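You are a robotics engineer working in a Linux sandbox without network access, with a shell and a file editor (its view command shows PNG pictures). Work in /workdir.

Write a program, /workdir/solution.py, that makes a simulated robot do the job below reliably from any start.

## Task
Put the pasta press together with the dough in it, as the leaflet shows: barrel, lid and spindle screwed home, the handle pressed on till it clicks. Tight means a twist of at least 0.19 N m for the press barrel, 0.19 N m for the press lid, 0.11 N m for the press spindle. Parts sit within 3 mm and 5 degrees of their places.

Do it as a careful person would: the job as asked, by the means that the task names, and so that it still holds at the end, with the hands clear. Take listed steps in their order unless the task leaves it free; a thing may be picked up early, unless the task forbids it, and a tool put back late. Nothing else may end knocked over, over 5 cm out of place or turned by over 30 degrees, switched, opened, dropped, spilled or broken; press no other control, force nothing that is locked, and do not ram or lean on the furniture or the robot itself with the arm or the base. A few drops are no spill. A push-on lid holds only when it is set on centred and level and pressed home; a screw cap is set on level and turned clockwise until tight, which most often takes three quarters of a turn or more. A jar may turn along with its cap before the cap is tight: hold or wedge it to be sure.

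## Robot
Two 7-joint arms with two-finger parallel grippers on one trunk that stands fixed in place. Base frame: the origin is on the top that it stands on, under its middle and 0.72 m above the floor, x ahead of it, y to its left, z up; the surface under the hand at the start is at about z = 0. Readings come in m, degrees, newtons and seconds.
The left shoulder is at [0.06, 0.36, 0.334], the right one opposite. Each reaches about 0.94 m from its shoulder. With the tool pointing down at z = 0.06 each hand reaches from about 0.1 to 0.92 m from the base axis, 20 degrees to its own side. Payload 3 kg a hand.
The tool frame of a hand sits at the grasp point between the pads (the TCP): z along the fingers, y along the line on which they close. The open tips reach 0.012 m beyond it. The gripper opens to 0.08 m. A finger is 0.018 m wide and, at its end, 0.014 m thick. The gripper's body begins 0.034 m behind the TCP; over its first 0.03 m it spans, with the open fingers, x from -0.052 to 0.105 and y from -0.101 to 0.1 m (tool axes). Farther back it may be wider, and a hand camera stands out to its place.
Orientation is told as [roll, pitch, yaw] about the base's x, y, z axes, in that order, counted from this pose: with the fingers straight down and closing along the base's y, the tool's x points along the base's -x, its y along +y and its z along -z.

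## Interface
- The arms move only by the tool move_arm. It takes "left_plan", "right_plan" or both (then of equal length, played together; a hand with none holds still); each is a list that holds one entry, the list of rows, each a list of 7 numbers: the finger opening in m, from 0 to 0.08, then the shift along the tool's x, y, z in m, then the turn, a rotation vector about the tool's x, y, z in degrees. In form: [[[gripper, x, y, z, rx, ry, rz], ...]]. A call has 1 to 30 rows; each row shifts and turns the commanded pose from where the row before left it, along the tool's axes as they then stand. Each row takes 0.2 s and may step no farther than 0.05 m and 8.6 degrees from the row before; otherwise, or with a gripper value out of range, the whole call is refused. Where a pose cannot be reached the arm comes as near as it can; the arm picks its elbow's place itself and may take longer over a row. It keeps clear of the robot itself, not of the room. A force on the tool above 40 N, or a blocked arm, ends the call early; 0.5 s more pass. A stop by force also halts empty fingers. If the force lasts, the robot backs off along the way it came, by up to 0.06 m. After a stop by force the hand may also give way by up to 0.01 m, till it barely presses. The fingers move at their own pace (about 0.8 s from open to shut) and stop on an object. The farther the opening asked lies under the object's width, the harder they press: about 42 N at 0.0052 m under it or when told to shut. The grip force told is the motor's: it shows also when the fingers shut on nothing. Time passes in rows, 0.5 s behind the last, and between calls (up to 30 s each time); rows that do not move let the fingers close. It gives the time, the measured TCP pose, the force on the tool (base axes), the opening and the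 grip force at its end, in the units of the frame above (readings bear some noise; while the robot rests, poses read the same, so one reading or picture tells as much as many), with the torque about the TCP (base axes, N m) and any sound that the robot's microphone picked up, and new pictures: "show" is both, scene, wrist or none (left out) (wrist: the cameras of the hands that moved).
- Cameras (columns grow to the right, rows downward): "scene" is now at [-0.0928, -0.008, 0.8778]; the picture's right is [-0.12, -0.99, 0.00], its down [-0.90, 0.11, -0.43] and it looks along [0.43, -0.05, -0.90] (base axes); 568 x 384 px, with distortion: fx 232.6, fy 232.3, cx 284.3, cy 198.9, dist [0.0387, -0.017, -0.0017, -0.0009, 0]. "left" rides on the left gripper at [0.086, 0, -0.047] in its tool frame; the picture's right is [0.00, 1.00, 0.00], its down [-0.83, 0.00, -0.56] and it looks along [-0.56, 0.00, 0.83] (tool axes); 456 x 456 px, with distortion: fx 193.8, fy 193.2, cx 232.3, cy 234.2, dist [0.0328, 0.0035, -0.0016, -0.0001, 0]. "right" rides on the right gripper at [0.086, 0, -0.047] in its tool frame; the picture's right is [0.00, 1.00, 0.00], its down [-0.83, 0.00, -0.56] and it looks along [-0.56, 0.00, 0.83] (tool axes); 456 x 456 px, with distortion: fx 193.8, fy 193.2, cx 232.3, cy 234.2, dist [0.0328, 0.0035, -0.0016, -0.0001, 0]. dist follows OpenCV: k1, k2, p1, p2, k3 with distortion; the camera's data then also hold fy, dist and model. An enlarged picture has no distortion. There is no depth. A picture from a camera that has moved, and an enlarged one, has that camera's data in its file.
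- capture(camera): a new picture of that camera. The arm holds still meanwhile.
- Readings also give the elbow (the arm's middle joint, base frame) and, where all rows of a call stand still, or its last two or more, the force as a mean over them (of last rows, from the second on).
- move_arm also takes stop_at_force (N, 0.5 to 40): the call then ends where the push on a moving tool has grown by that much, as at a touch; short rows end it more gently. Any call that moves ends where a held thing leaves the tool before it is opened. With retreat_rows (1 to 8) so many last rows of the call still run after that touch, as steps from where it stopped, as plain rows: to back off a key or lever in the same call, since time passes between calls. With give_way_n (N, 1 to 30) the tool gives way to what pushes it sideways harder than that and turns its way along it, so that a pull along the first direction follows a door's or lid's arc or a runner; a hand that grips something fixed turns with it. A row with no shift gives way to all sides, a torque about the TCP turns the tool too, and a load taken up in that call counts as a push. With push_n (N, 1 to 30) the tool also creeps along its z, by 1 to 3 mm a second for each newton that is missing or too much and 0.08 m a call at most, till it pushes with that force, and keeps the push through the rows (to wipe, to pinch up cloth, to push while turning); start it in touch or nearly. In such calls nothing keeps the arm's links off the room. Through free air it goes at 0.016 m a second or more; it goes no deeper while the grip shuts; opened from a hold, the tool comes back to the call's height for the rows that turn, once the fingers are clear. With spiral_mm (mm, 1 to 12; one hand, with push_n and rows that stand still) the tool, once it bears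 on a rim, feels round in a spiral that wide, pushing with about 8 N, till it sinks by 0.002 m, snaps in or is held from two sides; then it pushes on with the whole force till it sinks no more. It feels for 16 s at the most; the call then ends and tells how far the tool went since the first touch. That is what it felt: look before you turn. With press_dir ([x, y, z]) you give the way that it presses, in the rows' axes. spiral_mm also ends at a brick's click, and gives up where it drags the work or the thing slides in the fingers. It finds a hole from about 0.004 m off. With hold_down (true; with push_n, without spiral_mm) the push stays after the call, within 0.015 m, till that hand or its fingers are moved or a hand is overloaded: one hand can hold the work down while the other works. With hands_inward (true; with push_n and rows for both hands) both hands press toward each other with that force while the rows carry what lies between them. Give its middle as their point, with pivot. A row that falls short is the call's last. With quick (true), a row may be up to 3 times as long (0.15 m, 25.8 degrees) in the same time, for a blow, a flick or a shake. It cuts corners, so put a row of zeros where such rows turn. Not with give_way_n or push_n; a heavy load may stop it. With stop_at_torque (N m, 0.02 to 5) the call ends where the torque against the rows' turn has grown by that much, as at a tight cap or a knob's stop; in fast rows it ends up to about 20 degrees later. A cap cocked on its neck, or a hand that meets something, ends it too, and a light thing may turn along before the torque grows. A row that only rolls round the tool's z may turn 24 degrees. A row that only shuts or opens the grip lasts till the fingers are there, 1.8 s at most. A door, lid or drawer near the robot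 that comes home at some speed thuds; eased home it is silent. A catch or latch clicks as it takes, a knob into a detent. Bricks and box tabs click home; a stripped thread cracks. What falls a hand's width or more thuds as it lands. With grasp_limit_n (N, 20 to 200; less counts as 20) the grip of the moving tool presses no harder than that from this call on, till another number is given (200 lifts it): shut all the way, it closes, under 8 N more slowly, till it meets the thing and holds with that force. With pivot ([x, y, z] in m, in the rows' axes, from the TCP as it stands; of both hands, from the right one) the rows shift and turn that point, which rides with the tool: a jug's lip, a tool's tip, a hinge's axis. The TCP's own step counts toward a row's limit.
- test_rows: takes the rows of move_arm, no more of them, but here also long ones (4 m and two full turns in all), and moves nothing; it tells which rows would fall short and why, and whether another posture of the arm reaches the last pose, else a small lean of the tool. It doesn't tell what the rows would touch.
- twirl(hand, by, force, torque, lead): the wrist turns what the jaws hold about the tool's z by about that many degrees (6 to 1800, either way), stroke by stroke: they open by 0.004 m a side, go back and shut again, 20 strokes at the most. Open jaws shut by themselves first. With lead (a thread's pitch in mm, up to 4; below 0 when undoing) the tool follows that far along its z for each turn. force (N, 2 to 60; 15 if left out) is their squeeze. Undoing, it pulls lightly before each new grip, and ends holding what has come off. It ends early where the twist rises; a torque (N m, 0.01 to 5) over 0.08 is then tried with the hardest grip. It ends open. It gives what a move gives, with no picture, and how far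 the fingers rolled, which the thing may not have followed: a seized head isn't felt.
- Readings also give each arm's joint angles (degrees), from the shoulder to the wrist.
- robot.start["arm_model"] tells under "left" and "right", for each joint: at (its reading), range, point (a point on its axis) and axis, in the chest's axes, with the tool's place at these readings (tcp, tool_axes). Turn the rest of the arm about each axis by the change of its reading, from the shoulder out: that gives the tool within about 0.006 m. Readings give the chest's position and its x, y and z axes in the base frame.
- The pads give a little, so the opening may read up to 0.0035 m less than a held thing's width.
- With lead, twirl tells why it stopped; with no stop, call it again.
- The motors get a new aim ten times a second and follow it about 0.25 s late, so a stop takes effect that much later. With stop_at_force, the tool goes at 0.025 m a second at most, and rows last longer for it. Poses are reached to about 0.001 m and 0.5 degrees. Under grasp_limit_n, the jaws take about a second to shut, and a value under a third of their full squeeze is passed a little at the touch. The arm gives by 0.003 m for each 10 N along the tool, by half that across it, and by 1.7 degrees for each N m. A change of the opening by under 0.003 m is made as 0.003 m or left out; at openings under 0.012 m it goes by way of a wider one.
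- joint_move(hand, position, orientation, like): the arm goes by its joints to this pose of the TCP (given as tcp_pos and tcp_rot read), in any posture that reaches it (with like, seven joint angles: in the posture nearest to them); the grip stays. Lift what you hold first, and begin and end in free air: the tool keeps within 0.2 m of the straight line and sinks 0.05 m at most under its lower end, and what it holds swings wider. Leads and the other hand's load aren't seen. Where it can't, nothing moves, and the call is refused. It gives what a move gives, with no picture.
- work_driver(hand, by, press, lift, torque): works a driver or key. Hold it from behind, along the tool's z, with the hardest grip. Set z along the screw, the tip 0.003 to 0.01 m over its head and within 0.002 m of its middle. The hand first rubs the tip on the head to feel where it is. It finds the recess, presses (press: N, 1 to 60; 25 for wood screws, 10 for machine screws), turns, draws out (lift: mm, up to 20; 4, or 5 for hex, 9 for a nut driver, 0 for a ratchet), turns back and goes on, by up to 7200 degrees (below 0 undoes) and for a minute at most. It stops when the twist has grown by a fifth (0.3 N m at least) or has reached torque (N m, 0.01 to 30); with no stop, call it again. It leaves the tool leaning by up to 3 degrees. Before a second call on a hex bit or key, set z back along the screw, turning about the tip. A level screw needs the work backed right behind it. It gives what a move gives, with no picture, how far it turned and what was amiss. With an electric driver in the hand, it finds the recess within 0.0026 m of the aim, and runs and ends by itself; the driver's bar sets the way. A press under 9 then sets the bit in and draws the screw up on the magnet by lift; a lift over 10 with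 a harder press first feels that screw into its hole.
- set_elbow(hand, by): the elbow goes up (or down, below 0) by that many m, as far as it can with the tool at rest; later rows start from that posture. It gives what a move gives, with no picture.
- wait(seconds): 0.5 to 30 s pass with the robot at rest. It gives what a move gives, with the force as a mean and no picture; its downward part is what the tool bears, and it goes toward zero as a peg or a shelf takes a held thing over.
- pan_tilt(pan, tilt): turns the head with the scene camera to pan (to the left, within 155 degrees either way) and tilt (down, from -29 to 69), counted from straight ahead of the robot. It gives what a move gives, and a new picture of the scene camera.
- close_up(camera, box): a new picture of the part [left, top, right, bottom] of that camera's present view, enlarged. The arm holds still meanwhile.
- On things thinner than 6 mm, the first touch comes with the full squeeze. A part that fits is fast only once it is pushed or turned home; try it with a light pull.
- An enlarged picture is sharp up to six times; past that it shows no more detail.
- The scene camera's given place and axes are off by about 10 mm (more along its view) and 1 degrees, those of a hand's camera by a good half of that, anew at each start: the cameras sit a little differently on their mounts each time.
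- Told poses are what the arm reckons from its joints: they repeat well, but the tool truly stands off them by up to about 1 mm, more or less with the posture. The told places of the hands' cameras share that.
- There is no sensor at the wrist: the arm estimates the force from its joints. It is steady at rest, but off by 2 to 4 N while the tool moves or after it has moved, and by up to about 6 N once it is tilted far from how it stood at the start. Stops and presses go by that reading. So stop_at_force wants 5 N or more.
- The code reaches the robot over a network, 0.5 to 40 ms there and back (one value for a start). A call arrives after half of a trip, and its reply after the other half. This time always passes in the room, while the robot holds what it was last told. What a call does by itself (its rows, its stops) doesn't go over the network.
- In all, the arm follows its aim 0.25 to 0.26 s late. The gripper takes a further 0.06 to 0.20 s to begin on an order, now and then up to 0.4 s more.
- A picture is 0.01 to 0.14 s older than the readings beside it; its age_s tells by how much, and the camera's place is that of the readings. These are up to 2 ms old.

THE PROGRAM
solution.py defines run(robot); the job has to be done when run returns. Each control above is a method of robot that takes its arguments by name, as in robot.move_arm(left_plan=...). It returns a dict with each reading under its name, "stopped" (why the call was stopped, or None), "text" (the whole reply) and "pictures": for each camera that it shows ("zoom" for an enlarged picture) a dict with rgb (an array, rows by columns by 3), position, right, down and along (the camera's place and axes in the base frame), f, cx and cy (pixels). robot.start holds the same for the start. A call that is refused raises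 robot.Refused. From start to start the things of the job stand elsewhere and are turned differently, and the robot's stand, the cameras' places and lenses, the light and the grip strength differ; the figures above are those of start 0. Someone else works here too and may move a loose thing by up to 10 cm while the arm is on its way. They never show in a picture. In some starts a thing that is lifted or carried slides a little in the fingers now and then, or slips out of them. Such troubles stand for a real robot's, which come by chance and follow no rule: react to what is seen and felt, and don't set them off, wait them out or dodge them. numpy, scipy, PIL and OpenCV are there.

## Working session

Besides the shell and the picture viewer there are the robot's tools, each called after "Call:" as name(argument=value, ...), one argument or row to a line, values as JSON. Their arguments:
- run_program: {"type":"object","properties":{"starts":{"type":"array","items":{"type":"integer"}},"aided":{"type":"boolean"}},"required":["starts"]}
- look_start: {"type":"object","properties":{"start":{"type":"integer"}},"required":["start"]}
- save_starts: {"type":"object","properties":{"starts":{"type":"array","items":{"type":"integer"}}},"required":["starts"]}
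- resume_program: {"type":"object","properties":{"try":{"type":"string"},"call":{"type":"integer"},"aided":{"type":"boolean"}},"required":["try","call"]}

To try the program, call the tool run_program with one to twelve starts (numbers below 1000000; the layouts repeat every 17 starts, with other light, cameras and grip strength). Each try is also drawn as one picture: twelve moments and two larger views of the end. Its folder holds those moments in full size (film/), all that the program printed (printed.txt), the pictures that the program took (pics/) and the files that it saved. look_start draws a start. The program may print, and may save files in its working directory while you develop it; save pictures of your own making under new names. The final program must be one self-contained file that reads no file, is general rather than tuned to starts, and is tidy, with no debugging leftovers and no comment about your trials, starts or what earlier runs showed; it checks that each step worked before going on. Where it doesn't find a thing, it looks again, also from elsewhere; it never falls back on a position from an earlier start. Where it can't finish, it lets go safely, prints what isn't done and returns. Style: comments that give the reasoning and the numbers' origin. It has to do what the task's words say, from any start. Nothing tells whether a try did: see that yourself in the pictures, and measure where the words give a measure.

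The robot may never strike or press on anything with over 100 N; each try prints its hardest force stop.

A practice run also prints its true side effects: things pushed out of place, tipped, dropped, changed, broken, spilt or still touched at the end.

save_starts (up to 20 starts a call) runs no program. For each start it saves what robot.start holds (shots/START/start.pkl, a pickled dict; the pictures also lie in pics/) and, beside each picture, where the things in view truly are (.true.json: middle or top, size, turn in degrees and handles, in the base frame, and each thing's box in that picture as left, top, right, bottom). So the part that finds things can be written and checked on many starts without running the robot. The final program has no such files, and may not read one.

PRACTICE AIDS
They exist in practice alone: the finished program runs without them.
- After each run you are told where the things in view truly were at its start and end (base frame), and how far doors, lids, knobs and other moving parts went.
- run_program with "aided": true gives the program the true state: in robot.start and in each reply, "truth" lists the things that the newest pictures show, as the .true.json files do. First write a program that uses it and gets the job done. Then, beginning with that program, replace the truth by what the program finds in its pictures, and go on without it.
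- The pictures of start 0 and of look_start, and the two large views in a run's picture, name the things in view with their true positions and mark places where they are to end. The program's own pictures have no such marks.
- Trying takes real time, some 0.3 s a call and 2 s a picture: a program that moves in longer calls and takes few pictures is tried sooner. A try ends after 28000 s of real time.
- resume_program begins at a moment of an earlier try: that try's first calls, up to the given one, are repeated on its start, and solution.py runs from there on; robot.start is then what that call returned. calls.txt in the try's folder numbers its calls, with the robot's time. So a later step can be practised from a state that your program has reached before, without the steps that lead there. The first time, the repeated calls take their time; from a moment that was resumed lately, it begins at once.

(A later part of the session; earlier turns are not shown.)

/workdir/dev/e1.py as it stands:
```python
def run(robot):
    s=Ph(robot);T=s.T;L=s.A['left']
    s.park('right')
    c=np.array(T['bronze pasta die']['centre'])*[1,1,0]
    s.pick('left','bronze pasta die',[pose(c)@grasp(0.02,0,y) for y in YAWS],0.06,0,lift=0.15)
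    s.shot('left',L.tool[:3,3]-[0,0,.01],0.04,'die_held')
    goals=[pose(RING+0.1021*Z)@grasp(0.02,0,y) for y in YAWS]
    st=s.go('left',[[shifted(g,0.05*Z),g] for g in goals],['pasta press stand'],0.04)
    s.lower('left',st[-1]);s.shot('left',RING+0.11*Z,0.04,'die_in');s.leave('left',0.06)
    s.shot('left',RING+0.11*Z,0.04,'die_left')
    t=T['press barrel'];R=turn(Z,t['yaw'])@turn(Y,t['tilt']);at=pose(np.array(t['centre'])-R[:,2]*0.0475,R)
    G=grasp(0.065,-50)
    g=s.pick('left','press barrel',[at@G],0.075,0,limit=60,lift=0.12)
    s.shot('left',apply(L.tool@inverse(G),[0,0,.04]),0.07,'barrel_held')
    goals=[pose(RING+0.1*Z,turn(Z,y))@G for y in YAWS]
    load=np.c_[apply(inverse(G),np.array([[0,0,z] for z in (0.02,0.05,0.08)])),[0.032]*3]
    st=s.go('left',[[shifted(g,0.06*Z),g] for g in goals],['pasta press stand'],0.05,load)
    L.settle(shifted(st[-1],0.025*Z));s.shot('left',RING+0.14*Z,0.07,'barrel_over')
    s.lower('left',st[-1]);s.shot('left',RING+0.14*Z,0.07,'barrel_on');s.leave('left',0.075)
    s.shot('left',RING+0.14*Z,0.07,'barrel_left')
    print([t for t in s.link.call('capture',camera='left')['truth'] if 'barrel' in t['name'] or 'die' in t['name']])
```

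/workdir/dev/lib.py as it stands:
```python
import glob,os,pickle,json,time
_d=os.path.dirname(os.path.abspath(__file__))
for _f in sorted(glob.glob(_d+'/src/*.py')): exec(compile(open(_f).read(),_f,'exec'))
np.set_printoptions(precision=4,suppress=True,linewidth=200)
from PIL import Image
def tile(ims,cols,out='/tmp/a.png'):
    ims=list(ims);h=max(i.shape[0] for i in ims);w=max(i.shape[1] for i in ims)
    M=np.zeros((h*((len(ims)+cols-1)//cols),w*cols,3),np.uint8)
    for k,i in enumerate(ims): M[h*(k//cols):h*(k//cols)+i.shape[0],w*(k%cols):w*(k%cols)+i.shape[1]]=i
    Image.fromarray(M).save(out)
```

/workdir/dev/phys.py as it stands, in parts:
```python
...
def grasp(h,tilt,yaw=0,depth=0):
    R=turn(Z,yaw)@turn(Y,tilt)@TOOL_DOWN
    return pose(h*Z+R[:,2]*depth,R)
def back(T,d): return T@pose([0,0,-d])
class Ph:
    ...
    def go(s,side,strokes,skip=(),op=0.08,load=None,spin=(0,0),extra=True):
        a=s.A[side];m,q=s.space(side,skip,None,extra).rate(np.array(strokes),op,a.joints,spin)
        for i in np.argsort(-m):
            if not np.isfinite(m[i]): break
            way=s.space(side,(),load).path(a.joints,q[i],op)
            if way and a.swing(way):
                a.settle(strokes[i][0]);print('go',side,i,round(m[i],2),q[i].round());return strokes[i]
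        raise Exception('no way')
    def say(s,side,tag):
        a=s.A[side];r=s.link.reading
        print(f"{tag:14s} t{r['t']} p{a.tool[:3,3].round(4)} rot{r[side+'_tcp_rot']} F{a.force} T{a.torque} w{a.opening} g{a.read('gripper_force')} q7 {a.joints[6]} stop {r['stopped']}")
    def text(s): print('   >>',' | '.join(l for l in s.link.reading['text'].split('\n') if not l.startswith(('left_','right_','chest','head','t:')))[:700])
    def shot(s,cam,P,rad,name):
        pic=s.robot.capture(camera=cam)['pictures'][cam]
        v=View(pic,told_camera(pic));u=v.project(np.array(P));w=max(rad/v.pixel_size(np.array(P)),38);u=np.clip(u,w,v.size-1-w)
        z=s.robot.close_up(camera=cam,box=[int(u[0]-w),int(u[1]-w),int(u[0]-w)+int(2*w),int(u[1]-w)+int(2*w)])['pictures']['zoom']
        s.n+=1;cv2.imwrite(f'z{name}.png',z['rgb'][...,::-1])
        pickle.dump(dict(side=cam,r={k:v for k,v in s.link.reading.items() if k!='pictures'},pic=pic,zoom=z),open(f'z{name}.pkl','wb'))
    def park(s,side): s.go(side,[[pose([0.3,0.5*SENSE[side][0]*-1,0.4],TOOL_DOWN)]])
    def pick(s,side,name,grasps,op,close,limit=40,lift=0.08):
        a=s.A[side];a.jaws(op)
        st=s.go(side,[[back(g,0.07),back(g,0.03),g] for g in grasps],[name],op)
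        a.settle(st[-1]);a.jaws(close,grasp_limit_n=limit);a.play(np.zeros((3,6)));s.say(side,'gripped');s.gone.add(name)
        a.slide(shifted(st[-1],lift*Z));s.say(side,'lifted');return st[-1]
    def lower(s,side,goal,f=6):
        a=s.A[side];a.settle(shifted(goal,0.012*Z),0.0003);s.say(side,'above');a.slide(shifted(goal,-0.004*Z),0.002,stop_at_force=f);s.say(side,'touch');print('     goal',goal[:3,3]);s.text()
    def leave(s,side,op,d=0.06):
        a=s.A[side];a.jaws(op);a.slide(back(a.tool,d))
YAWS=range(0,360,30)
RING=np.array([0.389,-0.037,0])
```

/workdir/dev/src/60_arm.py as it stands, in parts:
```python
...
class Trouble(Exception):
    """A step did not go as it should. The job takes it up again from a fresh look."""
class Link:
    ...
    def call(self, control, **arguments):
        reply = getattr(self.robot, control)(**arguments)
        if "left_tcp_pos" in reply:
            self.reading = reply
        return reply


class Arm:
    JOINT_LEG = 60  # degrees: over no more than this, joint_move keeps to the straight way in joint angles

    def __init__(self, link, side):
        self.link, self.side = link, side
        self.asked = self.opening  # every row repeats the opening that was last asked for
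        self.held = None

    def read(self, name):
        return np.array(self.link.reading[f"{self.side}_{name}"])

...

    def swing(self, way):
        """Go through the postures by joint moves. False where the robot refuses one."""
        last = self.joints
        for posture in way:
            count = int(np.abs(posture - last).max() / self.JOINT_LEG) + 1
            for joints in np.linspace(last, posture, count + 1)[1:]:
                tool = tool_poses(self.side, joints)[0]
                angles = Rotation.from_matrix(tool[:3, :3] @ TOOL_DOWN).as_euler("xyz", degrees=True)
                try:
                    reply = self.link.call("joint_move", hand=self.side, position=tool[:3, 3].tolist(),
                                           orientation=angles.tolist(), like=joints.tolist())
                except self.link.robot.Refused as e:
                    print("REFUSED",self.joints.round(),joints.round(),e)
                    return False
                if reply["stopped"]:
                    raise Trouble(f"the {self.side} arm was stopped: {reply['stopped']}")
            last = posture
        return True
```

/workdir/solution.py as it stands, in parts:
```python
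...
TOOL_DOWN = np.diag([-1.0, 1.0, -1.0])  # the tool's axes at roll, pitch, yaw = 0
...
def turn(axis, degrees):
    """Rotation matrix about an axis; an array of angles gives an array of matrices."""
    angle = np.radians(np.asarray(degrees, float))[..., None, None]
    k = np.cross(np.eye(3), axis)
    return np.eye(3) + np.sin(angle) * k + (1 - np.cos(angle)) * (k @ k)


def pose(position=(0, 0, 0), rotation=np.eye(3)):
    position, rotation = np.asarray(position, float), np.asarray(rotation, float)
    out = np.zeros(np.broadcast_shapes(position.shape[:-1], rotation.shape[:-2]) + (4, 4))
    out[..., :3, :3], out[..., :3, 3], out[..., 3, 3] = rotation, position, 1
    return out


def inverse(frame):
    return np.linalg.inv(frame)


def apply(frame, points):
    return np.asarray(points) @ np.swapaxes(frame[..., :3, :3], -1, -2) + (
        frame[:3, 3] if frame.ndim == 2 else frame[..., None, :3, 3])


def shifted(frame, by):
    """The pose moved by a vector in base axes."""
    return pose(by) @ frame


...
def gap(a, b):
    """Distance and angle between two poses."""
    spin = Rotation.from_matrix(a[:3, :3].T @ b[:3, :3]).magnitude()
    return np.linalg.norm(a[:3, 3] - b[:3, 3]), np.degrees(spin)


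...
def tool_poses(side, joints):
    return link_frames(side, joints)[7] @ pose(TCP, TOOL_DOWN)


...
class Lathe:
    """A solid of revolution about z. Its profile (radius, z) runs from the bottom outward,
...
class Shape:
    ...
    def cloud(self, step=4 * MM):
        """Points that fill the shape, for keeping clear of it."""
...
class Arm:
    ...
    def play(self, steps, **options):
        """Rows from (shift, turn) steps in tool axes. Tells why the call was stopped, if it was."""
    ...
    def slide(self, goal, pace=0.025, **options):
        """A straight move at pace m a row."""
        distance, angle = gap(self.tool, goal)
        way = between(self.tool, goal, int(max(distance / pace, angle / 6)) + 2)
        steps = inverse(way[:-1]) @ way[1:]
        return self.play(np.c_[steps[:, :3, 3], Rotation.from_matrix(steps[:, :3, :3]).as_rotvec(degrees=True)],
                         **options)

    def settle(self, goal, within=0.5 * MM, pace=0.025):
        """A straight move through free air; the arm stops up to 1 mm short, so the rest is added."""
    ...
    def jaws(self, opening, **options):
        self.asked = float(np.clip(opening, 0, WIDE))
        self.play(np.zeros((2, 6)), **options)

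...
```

Call:
resume_program(
  try="008_start0",
  call=16,
  aided=true,
)

```text
start 0: the program ran to its end; ended at 31 s after 11 calls; force stops 0; side effects: pp die is still touched; picture: runs/012_start0/film.png
truly, at the start (base frame, m): pasta press stand middle [0.389, -0.037, 0.055], turned -11.0 degrees; bronze pasta die middle [0.307, 0.162, 0.008], turned 10.0 degrees; pasta dough middle [0.444, 0.216, 0.025], turned -94.0 degrees; press piston middle [0.247, 0.04, 0.013], turned 76.0 degrees; press barrel middle [0.184, 0.125, 0.026], turned 20.0 degrees; press lid middle [0.218, -0.228, 0.017], turned 100.0 degrees; press spindle middle [0.505, -0.192, 0.011], turned 117.0 degrees; press handle middle [0.179, -0.098, 0.01], turned 156.0 degrees; pasta press leaflet middle [0.643, 0.084, 0.118], turned -92.0 degrees; dough board middle [0.42, 0.16, 0.005], turned -86.0 degrees; drying rod middle [0.345, 0.269, 0.017], turned -90.0 degrees; drying rod middle [0.35, 0.309, 0.017], turned -90.0 degrees; spindle holder middle [0.36, -0.18, 0.018], turned -90.0 degrees; drying rod middle [0.348, 0.349, 0.017], turned -90.0 degrees; drying rod middle [0.355, 0.389, 0.017], turned -90.0 degrees; rod rest middle [0.35, 0.388, 0.01], turned -90.0 degrees
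truly, at the end (base frame, m): pasta press stand middle [0.389, -0.037, 0.055], turned -11.0 degrees; bronze pasta die middle [0.481, 0.11, 0.278], turned 147.0 degrees; pasta dough middle [0.444, 0.216, 0.025], turned -94.0 degrees; press piston middle [0.247, 0.04, 0.013], turned 76.0 degrees; press barrel middle [0.184, 0.125, 0.026], turned 20.0 degrees; press lid middle [0.218, -0.228, 0.017], turned 100.0 degrees; press spindle middle [0.505, -0.192, 0.011], turned 117.0 degrees; press handle middle [0.179, -0.098, 0.01], turned 156.0 degrees; pasta press leaflet middle [0.643, 0.084, 0.118], turned -92.0 degrees; dough board middle [0.42, 0.16, 0.005], turned -86.0 degrees; drying rod middle [0.345, 0.269, 0.017], turned -90.0 degrees; rack handle middle [0.209, -0.45, 0.045], turned 0.0 degrees; drying rod middle [0.35, 0.309, 0.017], turned -90.0 degrees; notched rail middle [0.322, -0.39, 0.036], turned -90.0 degrees; notched rail middle [0.267, -0.39, 0.036], turned -90.0 degrees; drying rod middle [0.348, 0.349, 0.017], turned -90.0 degrees
[ 10.3  10.7  35.1 137.5 110.9  -9.4  52.3] 0.0368 [-0.4  0.  -3.6]
[0, -15, 0, 0, 0, 0, 0] True [ 14.1  -4.2  31.6 137.9 108.8  -9.7  54.4] [0.496 0.083 0.289] 44.0 0.0368 [ 0.1 -0.2 -4.5] 20.7
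[0, 0, 0, 0, -15, 0, 0] True [ 14.4  -3.8  31.1 136.2 100.3 -10.   47.8] [0.514 0.071 0.312] 46.0 0.0368 [ 0.6  0.3 -4. ] 21.8
[0, 0, 0, 0, -15, 0, 0] True [ 15.1  -3.4  30.6 135.   89.6 -10.3  43.2] [0.531 0.056 0.336] 49.0 0.0368 [ 1.4  0.6 -4. ] 22.7
[0, 0, 0, 0, -15, 0, 0] True [ 14.   -3.2  31.8 134.2  77.7 -10.2  39.9] [0.542 0.036 0.36 ] 52.0 0.0368 [ 0.6  0.8 -5.9] 23.7
[0, 0, 0, 0, -15, 0, 0] True [ 13.2  -2.8  33.  132.9  68.3 -10.2  34.6] [0.548 0.014 0.382] 54.0 0.0368 [-0.3  1.5 -5.2] 24.7
[0, 0, 0, 0, 0, 6, 0] True [ 13.   -2.8  33.2 132.9  68.   -4.2  35. ] [ 0.538 -0.001  0.368] 51.0 0.0368 [ 0.6  0.1 -3.6] 25.5
[0, 0, 0, 0, 0, 6, 0] True [ 13.4  -2.7  33.  132.8  68.8   1.6  34. ] [ 0.526 -0.017  0.355] 49.0 0.0368 [ 0.4  1.7 -4.4] 26.4
[0, 0, 0, 0, 0, 6, 0] True [ 13.6  -2.6  32.9 132.8  68.6   7.4  34.4] [ 0.51  -0.032  0.343] 47.0 0.0368 [-0.2  1.2 -4.5] 27.2
REFUSED [ 14.  -3.  33. 133.  69.   7.  34.] [ 14.  -3.  33. 133. 129. -13.  34.] it found no way there; nothing moved
[0, 0, 0, 0, 60, -20, 0] False [ 13.6  -2.6  32.9 132.8  68.6   7.4  34.4] [ 0.51  -0.032  0.343] 47.0 0.0368 [-0.2  1.2 -4.5] 27.2
[0, 0, 0, 0, -60, 20, 0] True [ 11.6  -2.6  34.9 132.8   9.1  27.3  33.9] [ 0.455 -0.058  0.306] 22.0 0.0368 [ 0.1  1.8 -2.3] 29.3
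[0, 0, 0, 0, -60, 40, 0] True [ 10.   -2.7  36.3 132.8 -50.5  67.1  33.6] [0.476 0.102 0.288] 47.0 0.0365 [-0.4  3.8 -2.6] 31.4
```

```bash
cd /workdir/dev; python3 - <<'E'
s=open('src/60_arm.py').read()
i=s.index('    def swing(self, way):')
s=s[:i]+'''    def swing(self, way):
        """Go through the postures by joint moves. False where the robot refuses to."""
        return all(self.leg(a, b) for a, b in zip([self.joints, *way], way))

    def leg(self, start, end):
        """One joint move. A long one is halved so that it keeps to the way that was checked,
        and so is a refused one: with a load, the robot takes a wrist through its dead point
        only in short steps."""
        span = np.abs(end - start).max()
        if span <= self.LONGEST_LEG:
            tool = tool_poses(self.side, end)[0]
            angles = Rotation.from_matrix(tool[:3, :3] @ TOOL_DOWN).as_euler("xyz", degrees=True)
            try:
                stopped = self.link.call("joint_move", hand=self.side, position=tool[:3, 3].tolist(),
                                         orientation=angles.tolist(), like=end.tolist())["stopped"]
            except self.link.robot.Refused as e:
                print("REFUSED",self.joints.round(),end.round(),e)
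                if span < self.SHORTEST_LEG:
                    return False
            else:
                if stopped:
                    raise Trouble(f"the {self.side} arm was stopped: {stopped}")
                return True
        return self.leg(start, (start + end) / 2) and self.leg((start + end) / 2, end)


'''
s=s.replace("    JOINT_LEG = 60  # degrees: over no more than this, joint_move keeps to the straight way in joint angles\n","    SHORTEST_LEG, LONGEST_LEG = 12, 70  # degrees of any joint in one joint move\n")
open('src/60_arm.py','w').write(s)
s=open('e1.py').read()
s=s.replace("s.park('right')","s.park(\"left\")").replace("'left'","'right'")
open('e1.py','w').write(s)
E
cat src/*.py truth0.py phys.py e1.py > ../solution.py
```

```text
(no output)
```

Call:
run_program(
  starts=[0],
  aided=true,
)

```text
start 0: the program crashed; ended at 35 s after 23 calls; force stops 1, the hardest at 177 N; side effects: pp stand is still touched; pp stand does not stay where it was left; picture: runs/013_start0/film.png
truly, at the start (base frame, m): pasta press stand middle [0.389, -0.037, 0.055], turned -11.0 degrees; bronze pasta die middle [0.307, 0.162, 0.008], turned 10.0 degrees; pasta dough middle [0.444, 0.216, 0.025], turned -94.0 degrees; press piston middle [0.247, 0.04, 0.013], turned 76.0 degrees; press barrel middle [0.184, 0.125, 0.026], turned 20.0 degrees; press lid middle [0.218, -0.228, 0.017], turned 100.0 degrees; press spindle middle [0.505, -0.192, 0.011], turned 117.0 degrees; press handle middle [0.179, -0.098, 0.01], turned 156.0 degrees; pasta press leaflet middle [0.643, 0.084, 0.118], turned -92.0 degrees; dough board middle [0.42, 0.16, 0.005], turned -86.0 degrees; drying rod middle [0.345, 0.269, 0.017], turned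 -90.0 degrees; drying rod middle [0.35, 0.309, 0.017], turned -90.0 degrees; spindle holder middle [0.36, -0.18, 0.018], turned -90.0 degrees; drying rod middle [0.348, 0.349, 0.017], turned -90.0 degrees; drying rod middle [0.355, 0.389, 0.017], turned -90.0 degrees; rod rest middle [0.35, 0.388, 0.01], turned -90.0 degrees
truly, at the end (base frame, m): pasta press stand middle [0.351, 0.044, 0.062], turned -22.0 degrees; bronze pasta die middle [0.303, 0.166, 0.008], turned 4.0 degrees; pasta dough middle [0.444, 0.216, 0.025], turned -94.0 degrees; press piston middle [0.247, 0.04, 0.013], turned 76.0 degrees; press barrel middle [0.184, 0.125, 0.026], turned 20.0 degrees; press lid middle [0.218, -0.228, 0.017], turned 100.0 degrees; press spindle middle [0.505, -0.192, 0.011], turned 117.0 degrees; press handle middle [0.179, -0.098, 0.01], turned 156.0 degrees; dough board middle [0.42, 0.16, 0.005], turned -86.0 degrees; drying rod middle [0.345, 0.269, 0.017], turned -90.0 degrees; spindle holder middle [0.36, -0.18, 0.018], turned -90.0 degrees; drying rod middle [0.35, 0.309, 0.017], turned -90.0 degrees; pasta press leaflet middle [0.643, 0.084, 0.118], turned -92.0 degrees; drying rod middle [0.348, 0.349, 0.017], turned -90.0 degrees; drying rod middle [0.355, 0.389, 0.017], turned -90.0 degrees; rod rest middle [0.35, 0.388, 0.01], turned -90.0 degrees
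go left 0 -0.09 [-28. -53.  -1. 153.  -1.  80. -29.]
go right 2 -0.13 [ 66.  27.  -1. 121.   1.  32.   4.]
gripped        t11.5 p[0.3071 0.1618 0.0197] rot[0.0, 0.0, 60.3] F[-0.6  0.7  1.3] T[-0.17 -0.13  0.13] w0.0368 g41.8 q7 4.2 stop None
lifted         t12.6 p[0.3064 0.1614 0.0926] rot[-0.2, 0.1, 59.8] F[-1.4  0.9  0.6] T[-0.12 -0.25 -0.01] w0.0041 g0.0 q7 5.1 stop stopped in row 4 (right hand): the held thing left the tool; the commanded pose is now the measured one
go right 1 -0.39 [ 97.   1. -52. 145.   2.  35.  13.]
above          t15.9 p[ 0.389  -0.037   0.1342] rot[-0.1, 0.2, 30.1] F[ 0.3 -1.4  1.5] T[ 0.07 -0.05  0.09] w0.0 g30.9 q7 3.3 stop None
touch          t18.2 p[ 0.389  -0.0367  0.118 ] rot[-0.2, 0.1, 30.1] F[-1.1  0.3  1.7] T[ 0.01 -0.24  0.15] w0.0 g31.2 q7 -0.9 stop None
     goal [ 0.389  -0.037   0.1221]
   >> right joints allow a turn about the tool's z of: [150.0, -220.0]
Traceback (most recent call last):
  File "solution.py", line 813, in run
    g=s.pick('right','press barrel',[at@G],0.075,0,limit=60,lift=0.12)
  File "solution.py", line 792, in pick
    st=s.go(side,[[back(g,0.07),back(g,0.03),g] for g in grasps],[name],op)
  File "solution.py", line 776, in go
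    if way and a.swing(way):
               ~~~~~~~^^^^^
  File "solution.py", line 722, in swing
    return all(self.leg(a, b) for a, b in zip([self.joints, *way], way))
  File "solution.py", line 722, in <genexpr>
    return all(self.leg(a, b) for a, b in zip([self.joints, *way], way))
               ~~~~~~~~^^^^^^
  File "solution.py", line 741, in leg
    raise Trouble(f"the {self.side} arm was stopped: {stopped}")
<run_path>.Trouble: the right arm was stopped: stopped (right hand): the force on the tool passed its limit at 177 N (the readings are from after the stop); the commanded pose is now the measured one
```

View /workdir/runs/013_start0/film.png

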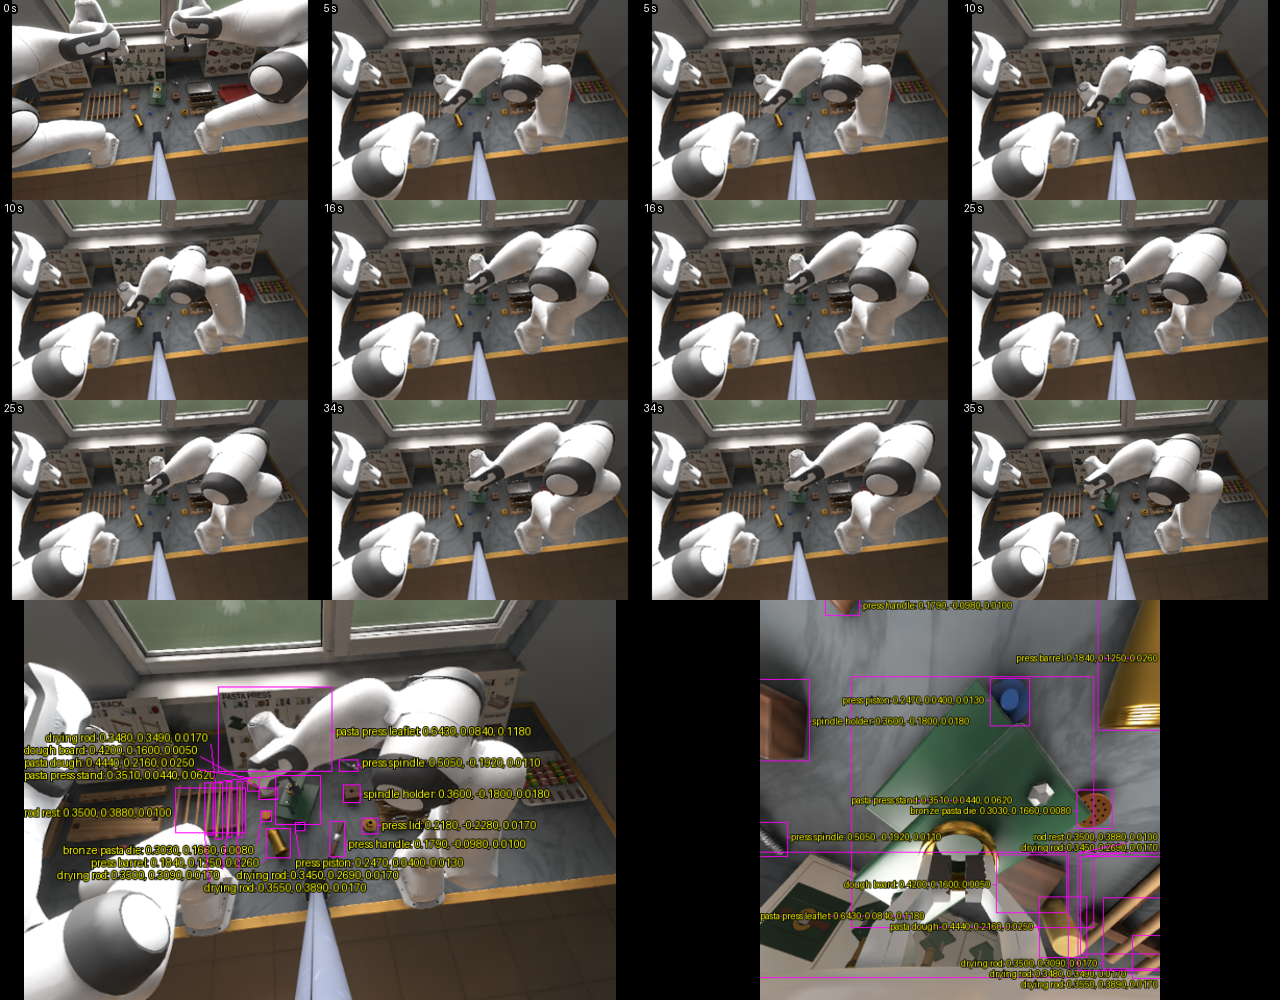

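```bash
cd /workdir; cat runs/013_start0/calls.txt; ls runs/013_start0
```

```text
1 1.8 s joint_move
2 3.1 s move_arm
3 5.4 s joint_move
4 6.5 s move_arm
5 7.2 s move_arm
6 7.9 s move_arm
7 8.6 s move_arm
8 10.4 s move_arm
9 11.5 s move_arm
10 12.6 s move_arm
11 12.6 s capture
12 12.6 s close_up
13 15.0 s joint_move
14 15.9 s move_arm
15 18.2 s move_arm
16 18.2 s capture
17 18.2 s close_up
18 24.5 s move_arm
19 26.2 s move_arm
20 26.2 s capture
21 26.2 s close_up
22 33.6 s move_arm
23 35.3 s joint_move
calls.txt
film
film.png
pics
printed.txt
solution.py
zdie_held.pkl
zdie_held.png
zdie_in.pkl
zdie_in.png
zdie_left.pkl
zdie_left.png
```

```bash
cd /workdir/dev; python3 - <<'E'
s=open('phys.py').read()
s=s.replace("s.say(side,'lifted');return st[-1]","s.say(side,'lifted');assert a.opening>0.005;return st[-1]")
s=s.replace("a=s.A[side];a.settle(shifted(goal,0.012*Z),0.0003)","a=s.A[side];assert a.opening>0.005;a.settle(shifted(goal,0.012*Z),0.0003)")
open('phys.py','w').write(s)
s=open('e1.py').read()
s=s.replace("grasp(0.02,0,y)","grasp(0.016,0,y)").replace("RING+0.1021*Z","RING+0.106*Z")
open('e1.py','w').write(s)
E
cat src/*.py truth0.py phys.py e1.py > ../solution.py
```

```text
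(no output)
```

Call:
run_program(
  starts=[0],
  aided=true,
)

```text
start 0: the program crashed; ended at 14 s after 11 calls; force stops 0; side effects: none; picture: runs/014_start0/film.png
truly, at the start (base frame, m): pasta press stand middle [0.389, -0.037, 0.055], turned -11.0 degrees; bronze pasta die middle [0.307, 0.162, 0.008], turned 10.0 degrees; pasta dough middle [0.444, 0.216, 0.025], turned -94.0 degrees; press piston middle [0.247, 0.04, 0.013], turned 76.0 degrees; press barrel middle [0.184, 0.125, 0.026], turned 20.0 degrees; press lid middle [0.218, -0.228, 0.017], turned 100.0 degrees; press spindle middle [0.505, -0.192, 0.011], turned 117.0 degrees; press handle middle [0.179, -0.098, 0.01], turned 156.0 degrees; pasta press leaflet middle [0.643, 0.084, 0.118], turned -92.0 degrees; dough board middle [0.42, 0.16, 0.005], turned -86.0 degrees; drying rod middle [0.345, 0.269, 0.017], turned -90.0 degrees; drying rod middle [0.35, 0.309, 0.017], turned -90.0 degrees; spindle holder middle [0.36, -0.18, 0.018], turned -90.0 degrees; drying rod middle [0.348, 0.349, 0.017], turned -90.0 degrees; drying rod middle [0.355, 0.389, 0.017], turned -90.0 degrees; rod rest middle [0.35, 0.388, 0.01], turned -90.0 degrees
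truly, at the end (base frame, m): pasta press stand middle [0.389, -0.037, 0.055], turned -11.0 degrees; bronze pasta die middle [0.247, 0.207, 0.008], turned 13.0 degrees; pasta dough middle [0.444, 0.216, 0.025], turned -94.0 degrees; press piston middle [0.247, 0.04, 0.013], turned 76.0 degrees; press barrel middle [0.184, 0.125, 0.026], turned 20.0 degrees; press lid middle [0.218, -0.228, 0.017], turned 100.0 degrees; press spindle middle [0.505, -0.192, 0.011], turned 117.0 degrees; press handle middle [0.179, -0.098, 0.01], turned 156.0 degrees; drying rod middle [0.345, 0.269, 0.017], turned -90.0 degrees; dough board middle [0.42, 0.16, 0.005], turned -86.0 degrees; drying rod middle [0.35, 0.309, 0.017], turned -90.0 degrees; drying rod middle [0.348, 0.349, 0.017], turned -90.0 degrees; drying rod middle [0.355, 0.389, 0.017], turned -90.0 degrees; rod rest middle [0.35, 0.388, 0.01], turned -90.0 degrees; drying rod middle [0.351, 0.429, 0.017], turned -90.0 degrees; drying rod middle [0.346, 0.469, 0.017], turned -90.0 degrees
go left 0 -0.09 [-28. -53.  -1. 153.  -1.  80. -29.]
go right 2 -0.14 [ 66.  27.  -1. 121.   1.  32.   4.]
gripped        t11.9 p[0.3068 0.1617 0.0157] rot[0.0, 0.1, 60.4] F[-0.3 -1.   1.6] T[ 0.07 -0.08  0.02] w0.0 g31.8 q7 3.2 stop None
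lifted         t13.8 p[0.3066 0.162  0.166 ] rot[0.0, 0.0, 59.9] F[-0.2 -0.4  2.2] T[0.03 0.   0.1 ] w0.0 g31.8 q7 4.6 stop None
Traceback (most recent call last):
  File "solution.py", line 805, in run
    s.pick('right','bronze pasta die',[pose(c)@grasp(0.016,0,y) for y in YAWS],0.06,0,lift=0.15)
    ~~~~~~^^^^^^^^^^^^^^^^^^^^^^^^^^^^^^^^^^^^^^^^^^^^^^^^^^^^^^^^^^^^^^^^^^^^^^^^^^^^^^^^^^^^^^
  File "solution.py", line 794, in pick
    a.slide(shifted(st[-1],lift*Z));s.say(side,'lifted');assert a.opening>0.005;return st[-1]
                                                                ^^^^^^^^^^^^^^^
AssertionError
```

```bash
cd /workdir/dev; cat >> phys.py <<'E'
def truth_pose(t):
    R=turn(Z,t['yaw'])@turn(Y,t['tilt'])
    if 'spindle'==t['name'][-7:] and t['tilt']>45: R=turn(Z,225)@turn(Y,t['tilt'])
    if t['tilt']<3: R=turn(Z,t['yaw'])
    return pose(np.array(t['centre'])-R[:,2]*t['size'][2]/2,R)
def update(s,cams=('scene','left','right')):
    for cam in cams:
        for t in s.robot.capture(camera=cam)['truth']:
            if t['name'] in s.T and 'rod' not in t['name']: s.T[t['name']].update(t)
def tell(s,*names):
    update(s)
    for n in names: print('      ',{k:v for k,v in s.T[n].items() if k!='size'})
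def fetch(s,side,name,Gs,op,close,limit,goals,load=None,skip=('pasta press stand',),above=0.05,lift=0.13):
    a=s.A[side]
    for k in range(5):
        s.gone.discard(name);update(s);at=truth_pose(s.T[name]);a.jaws(op)
        try:
            st=s.go(side,[[back(at@g,0.07),back(at@g,0.03),at@g] for g in Gs],[name],op)
            a.settle(st[1]);update(s,[side])
            if gap(at,truth_pose(s.T[name]))[0]>0.002: print('moved');a.slide(st[0]);continue
            a.settle(st[-1]);a.jaws(close,grasp_limit_n=limit);a.play(np.zeros((3,6)));s.say(side,'gripped');s.gone.add(name)
            a.slide(shifted(st[-1],lift*Z));s.say(side,'lifted')
            if a.opening<0.005: continue
            if goals is None: return
            st=s.go(side,[[shifted(g,above*Z),g] for g in goals],skip,0.05,load,extra=False)
            if a.opening<0.005: continue
            tell(s,name);return st[-1]
        except Trouble as e: print(e)
    raise Exception('gave up')
E
cat > e1.py <<'E'
def run(robot):
    s=Ph(robot);T=s.T;R=s.A['right']
    s.park('left')
    Gs=[grasp(0.016,0,y) for y in YAWS]
    g=fetch(s,'right','bronze pasta die',Gs,0.06,0,40,[pose(RING+0.106*Z)@g for g in Gs])
    s.shot('right',R.tool[:3,3]-[0,0,.02],0.05,'die_held')
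    s.lower('right',g);s.shot('right',RING+0.11*Z,0.04,'die_in');s.leave('right',0.06)
    s.shot('right',RING+0.11*Z,0.04,'die_left');tell(s,'bronze pasta die')
    G=grasp(0.065,-50)
    load=np.c_[apply(inverse(G),np.array([[0,0,z] for z in (0.02,0.05,0.08)])),[0.032]*3]
    g=fetch(s,'right','press barrel',[G],0.075,0,60,[pose(RING+0.1*Z,turn(Z,y))@G for y in YAWS],load,above=0.06)
    R.settle(shifted(g,0.025*Z));s.shot('right',RING+0.14*Z,0.07,'barrel_over')
    s.lower('right',g);s.shot('right',RING+0.14*Z,0.07,'barrel_on');s.leave('right',0.075)
    s.shot('right',RING+0.14*Z,0.07,'barrel_left');tell(s,'bronze pasta die','press barrel')
E
cat src/*.py truth0.py phys.py e1.py > ../solution.py
```

```text
(no output)
```

Call:
run_program(
  starts=[0],
  aided=true,
)

```text
start 0: the program ran to its end; ended at 67 s after 91 calls; force stops 0; side effects: none; picture: runs/015_start0/film.png
truly, at the start (base frame, m): pasta press stand middle [0.389, -0.037, 0.055], turned -11.0 degrees; bronze pasta die middle [0.307, 0.162, 0.008], turned 10.0 degrees; pasta dough middle [0.444, 0.216, 0.025], turned -94.0 degrees; press piston middle [0.247, 0.04, 0.013], turned 76.0 degrees; press barrel middle [0.184, 0.125, 0.026], turned 20.0 degrees; press lid middle [0.218, -0.228, 0.017], turned 100.0 degrees; press spindle middle [0.505, -0.192, 0.011], turned 117.0 degrees; press handle middle [0.179, -0.098, 0.01], turned 156.0 degrees; pasta press leaflet middle [0.643, 0.084, 0.118], turned -92.0 degrees; dough board middle [0.42, 0.16, 0.005], turned -86.0 degrees; drying rod middle [0.345, 0.269, 0.017], turned -90.0 degrees; drying rod middle [0.35, 0.309, 0.017], turned -90.0 degrees; spindle holder middle [0.36, -0.18, 0.018], turned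 -90.0 degrees; drying rod middle [0.348, 0.349, 0.017], turned -90.0 degrees; drying rod middle [0.355, 0.389, 0.017], turned -90.0 degrees; rod rest middle [0.35, 0.388, 0.01], turned -90.0 degrees
truly, at the end (base frame, m): pasta press stand middle [0.389, -0.037, 0.055], turned -11.0 degrees; pasta dough middle [0.444, 0.216, 0.025], turned -94.0 degrees; press piston middle [0.247, 0.04, 0.013], turned 76.0 degrees; press barrel middle [0.389, -0.037, 0.154], turned 29.0 degrees; press lid middle [0.218, -0.228, 0.017], turned 100.0 degrees; press spindle middle [0.505, -0.192, 0.011], turned 117.0 degrees; press handle middle [0.179, -0.098, 0.01], turned 156.0 degrees; spindle holder middle [0.36, -0.18, 0.018], turned -90.0 degrees; dough board middle [0.42, 0.16, 0.005], turned -86.0 degrees; pasta press leaflet middle [0.643, 0.084, 0.118], turned -92.0 degrees; drying rod middle [0.345, 0.269, 0.017], turned -90.0 degrees; drying rod middle [0.353, 0.509, 0.017], turned -90.0 degrees; drying rod middle [0.346, 0.469, 0.017], turned -90.0 degrees; drying rod middle [0.35, 0.309, 0.017], turned -90.0 degrees; drying rod middle [0.351, 0.429, 0.017], turned -90.0 degrees; drying rod middle [0.355, 0.389, 0.017], turned -90.0 degrees
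7 -94.6 stop None
go right 5 -0.39 [  96.    1.  -52.  145.    2.   35. -107.]
       {'name': 'bronze pasta die', 'centre': [0.389, -0.037, 0.164], 'yaw': 0.0, 'tilt': 0, 'foot_top_z': [0.156, 0.172]}
above          t25.4 p[ 0.3895 -0.0366  0.1335] rot[-0.2, -0.4, 150.0] F[-0.3 -0.1  1.5] T[ 0.   -0.14  0.12] w0.0368 g41.6 q7 -116.0 stop None
touch          t27.5 p[ 0.3896 -0.0377  0.1224] rot[-0.3, 0.1, 150.0] F[0.4 0.7 0.6] T[-0.14  0.03  0.13] w0.0368 g41.6 q7 -117.5 stop stopped in row 8 (right hand): the force on the tool changed by as much as was asked; the commanded pose now lies on the row's line, as far along as the tool got
     goal [ 0.389 -0.037  0.122]
   >> right joints allow a turn about the tool's z of: [270.0, -100.0] | stopped in row 8 (right hand): the force on the tool changed by as much as was asked; the commanded pose now lies on the row's line, as far along as the tool got
       {'name': 'bronze pasta die', 'centre': [0.389, -0.037, 0.11], 'yaw': 0.0, 'tilt': 0, 'foot_top_z': [0.102, 0.118]}
go right 0 -0.58 [ 62.  39.  -1. 101.  28.  76.  25.]
gripped        t47.2 p[0.1997 0.1313 0.0267] rot[-0.2, 42.3, 20.0] F[ 1.2 -1.1 21.6] T[ 0.11 -1.11 -0.21] w0.0467 g41.8 q7 24.2 stop None
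lifted         t49.0 p[0.1994 0.1294 0.1484] rot[-0.4, 44.2, 19.8] F[-2.4 -1.  -2.2] T[-0.02 -0.38 -0.31] w0.0467 g42.2 q7 29.4 stop None
go right 7 -0.2 [  36.   24.    5.  103.    7.  102. -170.]
       {'name': 'press barrel', 'centre': [0.387, -0.038, 0.205], 'yaw': 29.0, 'tilt': 0, 'foot_top_z': [0.158, 0.253]}
above          t62.6 p[ 0.389  -0.0373  0.1773] rot[-0.4, -49.6, -149.9] F[-2.5 -0.2 -0.5] T[ 0.   -0.38 -0.23] w0.0467 g41.8 q7 -170.0 stop None
touch          t63.8 p[ 0.3913 -0.0361  0.1737] rot[0.0, -49.9, -150.2] F[ 3.7  3.9 -2.4] T[-0.44  0.09 -0.27] w0.0467 g41.9 q7 -169.8 stop stopped in row 4 (right hand): the force on the tool changed by as much as was asked; the commanded pose now lies on the row's line, as far along as the tool got
     goal [ 0.389 -0.037  0.165]
   >> right joints allow a turn about the tool's z of: [340.0, -40.0] | stopped in row 4 (right hand): the force on the tool changed by as much as was asked; the commanded pose now lies on the row's line, as far along as the tool got
       {'name': 'bronze pasta die', 'centre': [0.389, -0.037, 0.11], 'yaw': 0.0, 'tilt': 0, 'foot_top_z': [0.102, 0.118]}
       {'name': 'press barrel', 'centre': [0.389, -0.037, 0.154], 'yaw': 29.0, 'tilt': 0, 'foot_top_z': [0.106, 0.201]}
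```

```bash
cd /workdir/dev; tail -3 ../runs/015_start0/calls.txt; cat > zt.py <<'E'
import sys
from lib import *
d=glob.glob('../runs/%s_*'%sys.argv[1])[0]
tile([cv2.resize(np.array(Image.open(f'{d}/z{n}.png').convert('RGB')),(400,400),interpolation=cv2.INTER_AREA) for n in sys.argv[3:]],int(sys.argv[2]))
E
./py zt.py 015 3 die_held die_in die_left barrel_over barrel_on barrel_left
```

```text
89 66.9 s capture
90 67.0 s capture
91 67.0 s capture
```

View /tmp/a.png

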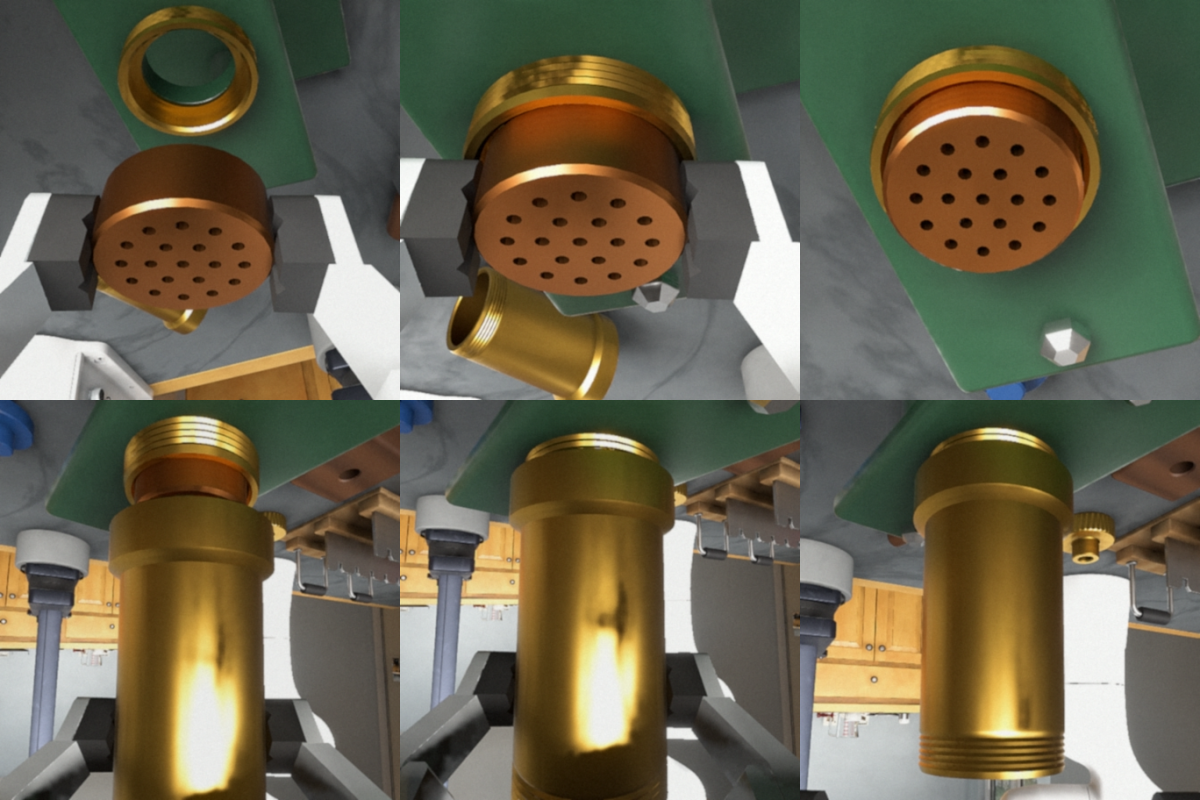

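```bash
cd /workdir/dev; cat >> phys.py <<'E'
def twirl(s,side,name,**k):
    a=s.A[side];s.link.call('twirl',hand=side,**k);a.asked=a.opening;s.say(side,'twirled');s.text();tell(s,name,'pasta press stand')
def tower(top): return apply(pose(RING),Shape(Lathe([(0,100),(28,100),(28,top),(0,top)])).cloud())
E
cat > e2.py <<'E'
def run(robot):
    s=Ph(robot);T=s.T;R=s.A['right'];s.gone|={'bronze pasta die','press barrel'};s.extra=tower(201)
    R.jaws(0.065)
    Gs=[pose(RING+0.106*Z)@grasp(0.082,0,y) for y in YAWS]
    st=s.go('right',[[back(g,0.06),g] for g in Gs],[],0.065,spin=(-60,60),extra=False)
    R.settle(st[1]);s.say('right','around')
    twirl(s,'right','press barrel',by=180,force=30,lead=2,torque=0.3)
    twirl(s,'right','press barrel',by=360,force=30,lead=2,torque=0.3)
    twirl(s,'right','press barrel',by=1800,force=30,lead=2,torque=0.3)
    twirl(s,'right','press barrel',by=360,force=30,lead=2,torque=0.3)
    s.leave('right',0.07,0.04);s.shot('right',RING+0.15*Z,0.07,'barrel_home')
E
cat src/*.py truth0.py phys.py e2.py > ../solution.py
```

```text
(no output)
```

Call:
resume_program(
  try="015_start0",
  call=85,
  aided=true,
)

```text
start 0: the program ran to its end; ended at 177 s after 27 calls; force stops 0; side effects: none; picture: runs/016_start0/film.png
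truly, at the start (base frame, m): pasta press stand middle [0.389, -0.037, 0.055], turned -11.0 degrees; bronze pasta die middle [0.307, 0.162, 0.008], turned 10.0 degrees; pasta dough middle [0.444, 0.216, 0.025], turned -94.0 degrees; press piston middle [0.247, 0.04, 0.013], turned 76.0 degrees; press barrel middle [0.184, 0.125, 0.026], turned 20.0 degrees; press lid middle [0.218, -0.228, 0.017], turned 100.0 degrees; press spindle middle [0.505, -0.192, 0.011], turned 117.0 degrees; press handle middle [0.179, -0.098, 0.01], turned 156.0 degrees; pasta press leaflet middle [0.643, 0.084, 0.118], turned -92.0 degrees; dough board middle [0.42, 0.16, 0.005], turned -86.0 degrees; drying rod middle [0.345, 0.269, 0.017], turned -90.0 degrees; drying rod middle [0.35, 0.309, 0.017], turned -90.0 degrees; spindle holder middle [0.36, -0.18, 0.018], turned -90.0 degrees; drying rod middle [0.348, 0.349, 0.017], turned -90.0 degrees; drying rod middle [0.355, 0.389, 0.017], turned -90.0 degrees; rod rest middle [0.35, 0.388, 0.01], turned -90.0 degrees
truly, at the end (base frame, m): pasta press stand middle [0.389, -0.037, 0.055], turned -12.0 degrees; pasta dough middle [0.444, 0.216, 0.025], turned -94.0 degrees; press piston middle [0.247, 0.04, 0.013], turned 76.0 degrees; press barrel middle [0.389, -0.037, 0.148], turned 32.0 degrees; press lid middle [0.218, -0.228, 0.017], turned 100.0 degrees; press spindle middle [0.505, -0.192, 0.011], turned 117.0 degrees; press handle middle [0.179, -0.098, 0.01], turned 156.0 degrees; spindle holder middle [0.36, -0.18, 0.018], turned -90.0 degrees; dough board middle [0.42, 0.16, 0.005], turned -86.0 degrees; pasta press leaflet middle [0.643, 0.084, 0.118], turned -92.0 degrees; drying rod middle [0.345, 0.269, 0.017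], turned -90.0 degrees; rack handle middle [0.209, -0.33, 0.045], turned 0.0 degrees; drying rod middle [0.353, 0.509, 0.017], turned -90.0 degrees; drying rod middle [0.346, 0.469, 0.017], turned -90.0 degrees; drying rod middle [0.351, 0.429, 0.017], turned -90.0 degrees; drying rod middle [0.355, 0.389, 0.017], turned -90.0 degrees
go right 6 -0.28 [  34.   -8.   10.  141.    2.   47. -137.]
around         t73.7 p[ 0.389  -0.0372  0.1879] rot[0.2, 0.0, 179.6] F[-0.3  2.   1.9] T[-0.18  0.05  0.02] w0.0647 g0.1 q7 -135.3 stop None
twirled        t82.3 p[ 0.3897 -0.0369  0.187 ] rot[0.1, 0.1, -0.4] F[-0.6  1.7  1.7] T[-0.26  0.01  0.09] w0.0705 g0.0 q7 44.2 stop None
   >> fingers rolled: 180.0 | strokes: 2
       {'name': 'press barrel', 'centre': [0.389, -0.037, 0.153], 'yaw': -151.0, 'tilt': 0, 'foot_top_z': [0.105, 0.2]}
       {'name': 'pasta press stand', 'centre': [0.389, -0.037, 0.055], 'yaw': -11.0, 'tilt': 0, 'foot_top_z': [0.0, 0.11]}
twirled        t112.1 p[ 0.389  -0.0367  0.1851] rot[0.2, 0.0, -0.4] F[-0.6  0.1  1.6] T[-0.04 -0.1   0.08] w0.0705 g0.0 q7 44.3 stop None
   >> fingers rolled: 360.0 | strokes: 3
       {'name': 'press barrel', 'centre': [0.389, -0.037, 0.151], 'yaw': -150.0, 'tilt': 0, 'foot_top_z': [0.103, 0.198]}
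       {'name': 'pasta press stand', 'centre': [0.389, -0.037, 0.055], 'yaw': -11.0, 'tilt': 0, 'foot_top_z': [0.0, 0.11]}
twirled        t162.2 p[ 0.3889 -0.0372  0.1818] rot[0.0, -0.7, 52.5] F[ 1.1 -0.1  2.1] T[0.06 0.09 0.11] w0.0708 g0.2 q7 -8.5 stop the twist at the wrist rose to the torque asked for
   >> fingers rolled: 517.0 | strokes: 5 | stopped: the twist at the wrist rose to the torque asked for
       {'name': 'press barrel', 'centre': [0.389, -0.037, 0.148], 'yaw': 36.0, 'tilt': 0, 'foot_top_z': [0.1, 0.195]}
       {'name': 'pasta press stand', 'centre': [0.389, -0.037, 0.055], 'yaw': -12.0, 'tilt': 0, 'foot_top_z': [0.0, 0.11]}
twirled        t175.5 p[ 0.3889 -0.0372  0.1816] rot[0.0, -0.7, 49.7] F[-2.3 -0.3  1.5] T[-0.03 -0.29  0.08] w0.0708 g0.1 q7 -5.6 stop the twist at the wrist rose to the torque asked for
   >> fingers rolled: 1.0 | strokes: 2 | stopped: the twist at the wrist rose to the torque asked for
       {'name': 'press barrel', 'centre': [0.389, -0.037, 0.148], 'yaw': 32.0, 'tilt': 0, 'foot_top_z': [0.1, 0.195]}
       {'name': 'pasta press stand', 'centre': [0.389, -0.037, 0.055], 'yaw': -12.0, 'tilt': 0, 'foot_top_z': [0.0, 0.11]}
```

```bash
cd /workdir; tail -12 runs/015_start0/calls.txt; cat runs/016_start0/printed.txt
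```

```text
80 61.7 s move_arm
81 62.6 s move_arm
82 63.8 s move_arm
83 63.8 s capture
84 63.8 s close_up
85 65.8 s move_arm
86 66.9 s move_arm
87 66.9 s capture
88 66.9 s close_up
89 66.9 s capture
90 67.0 s capture
91 67.0 s capture
go right 6 -0.28 [  34.   -8.   10.  141.    2.   47. -137.]
around         t73.7 p[ 0.389  -0.0372  0.1879] rot[0.2, 0.0, 179.6] F[-0.3  2.   1.9] T[-0.18  0.05  0.02] w0.0647 g0.1 q7 -135.3 stop None
twirled        t82.3 p[ 0.3897 -0.0369  0.187 ] rot[0.1, 0.1, -0.4] F[-0.6  1.7  1.7] T[-0.26  0.01  0.09] w0.0705 g0.0 q7 44.2 stop None
   >> fingers rolled: 180.0 | strokes: 2
       {'name': 'press barrel', 'centre': [0.389, -0.037, 0.153], 'yaw': -151.0, 'tilt': 0, 'foot_top_z': [0.105, 0.2]}
       {'name': 'pasta press stand', 'centre': [0.389, -0.037, 0.055], 'yaw': -11.0, 'tilt': 0, 'foot_top_z': [0.0, 0.11]}
twirled        t112.1 p[ 0.389  -0.0367  0.1851] rot[0.2, 0.0, -0.4] F[-0.6  0.1  1.6] T[-0.04 -0.1   0.08] w0.0705 g0.0 q7 44.3 stop None
   >> fingers rolled: 360.0 | strokes: 3
       {'name': 'press barrel', 'centre': [0.389, -0.037, 0.151], 'yaw': -150.0, 'tilt': 0, 'foot_top_z': [0.103, 0.198]}
       {'name': 'pasta press stand', 'centre': [0.389, -0.037, 0.055], 'yaw': -11.0, 'tilt': 0, 'foot_top_z': [0.0, 0.11]}
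twirled        t162.2 p[ 0.3889 -0.0372  0.1818] rot[0.0, -0.7, 52.5] F[ 1.1 -0.1  2.1] T[0.06 0.09 0.11] w0.0708 g0.2 q7 -8.5 stop the twist at the wrist rose to the torque asked for
   >> fingers rolled: 517.0 | strokes: 5 | stopped: the twist at the wrist rose to the torque asked for
       {'name': 'press barrel', 'centre': [0.389, -0.037, 0.148], 'yaw': 36.0, 'tilt': 0, 'foot_top_z': [0.1, 0.195]}
       {'name': 'pasta press stand', 'centre': [0.389, -0.037, 0.055], 'yaw': -12.0, 'tilt': 0, 'foot_top_z': [0.0, 0.11]}
twirled        t175.5 p[ 0.3889 -0.0372  0.1816] rot[0.0, -0.7, 49.7] F[-2.3 -0.3  1.5] T[-0.03 -0.29  0.08] w0.0708 g0.1 q7 -5.6 stop the twist at the wrist rose to the torque asked for
   >> fingers rolled: 1.0 | strokes: 2 | stopped: the twist at the wrist rose to the torque asked for
       {'name': 'press barrel', 'centre': [0.389, -0.037, 0.148], 'yaw': 32.0, 'tilt': 0, 'foot_top_z': [0.1, 0.195]}
       {'name': 'pasta press stand', 'centre': [0.389, -0.037, 0.055], 'yaw': -12.0, 'tilt': 0, 'foot_top_z': [0.0, 0.11]}
```

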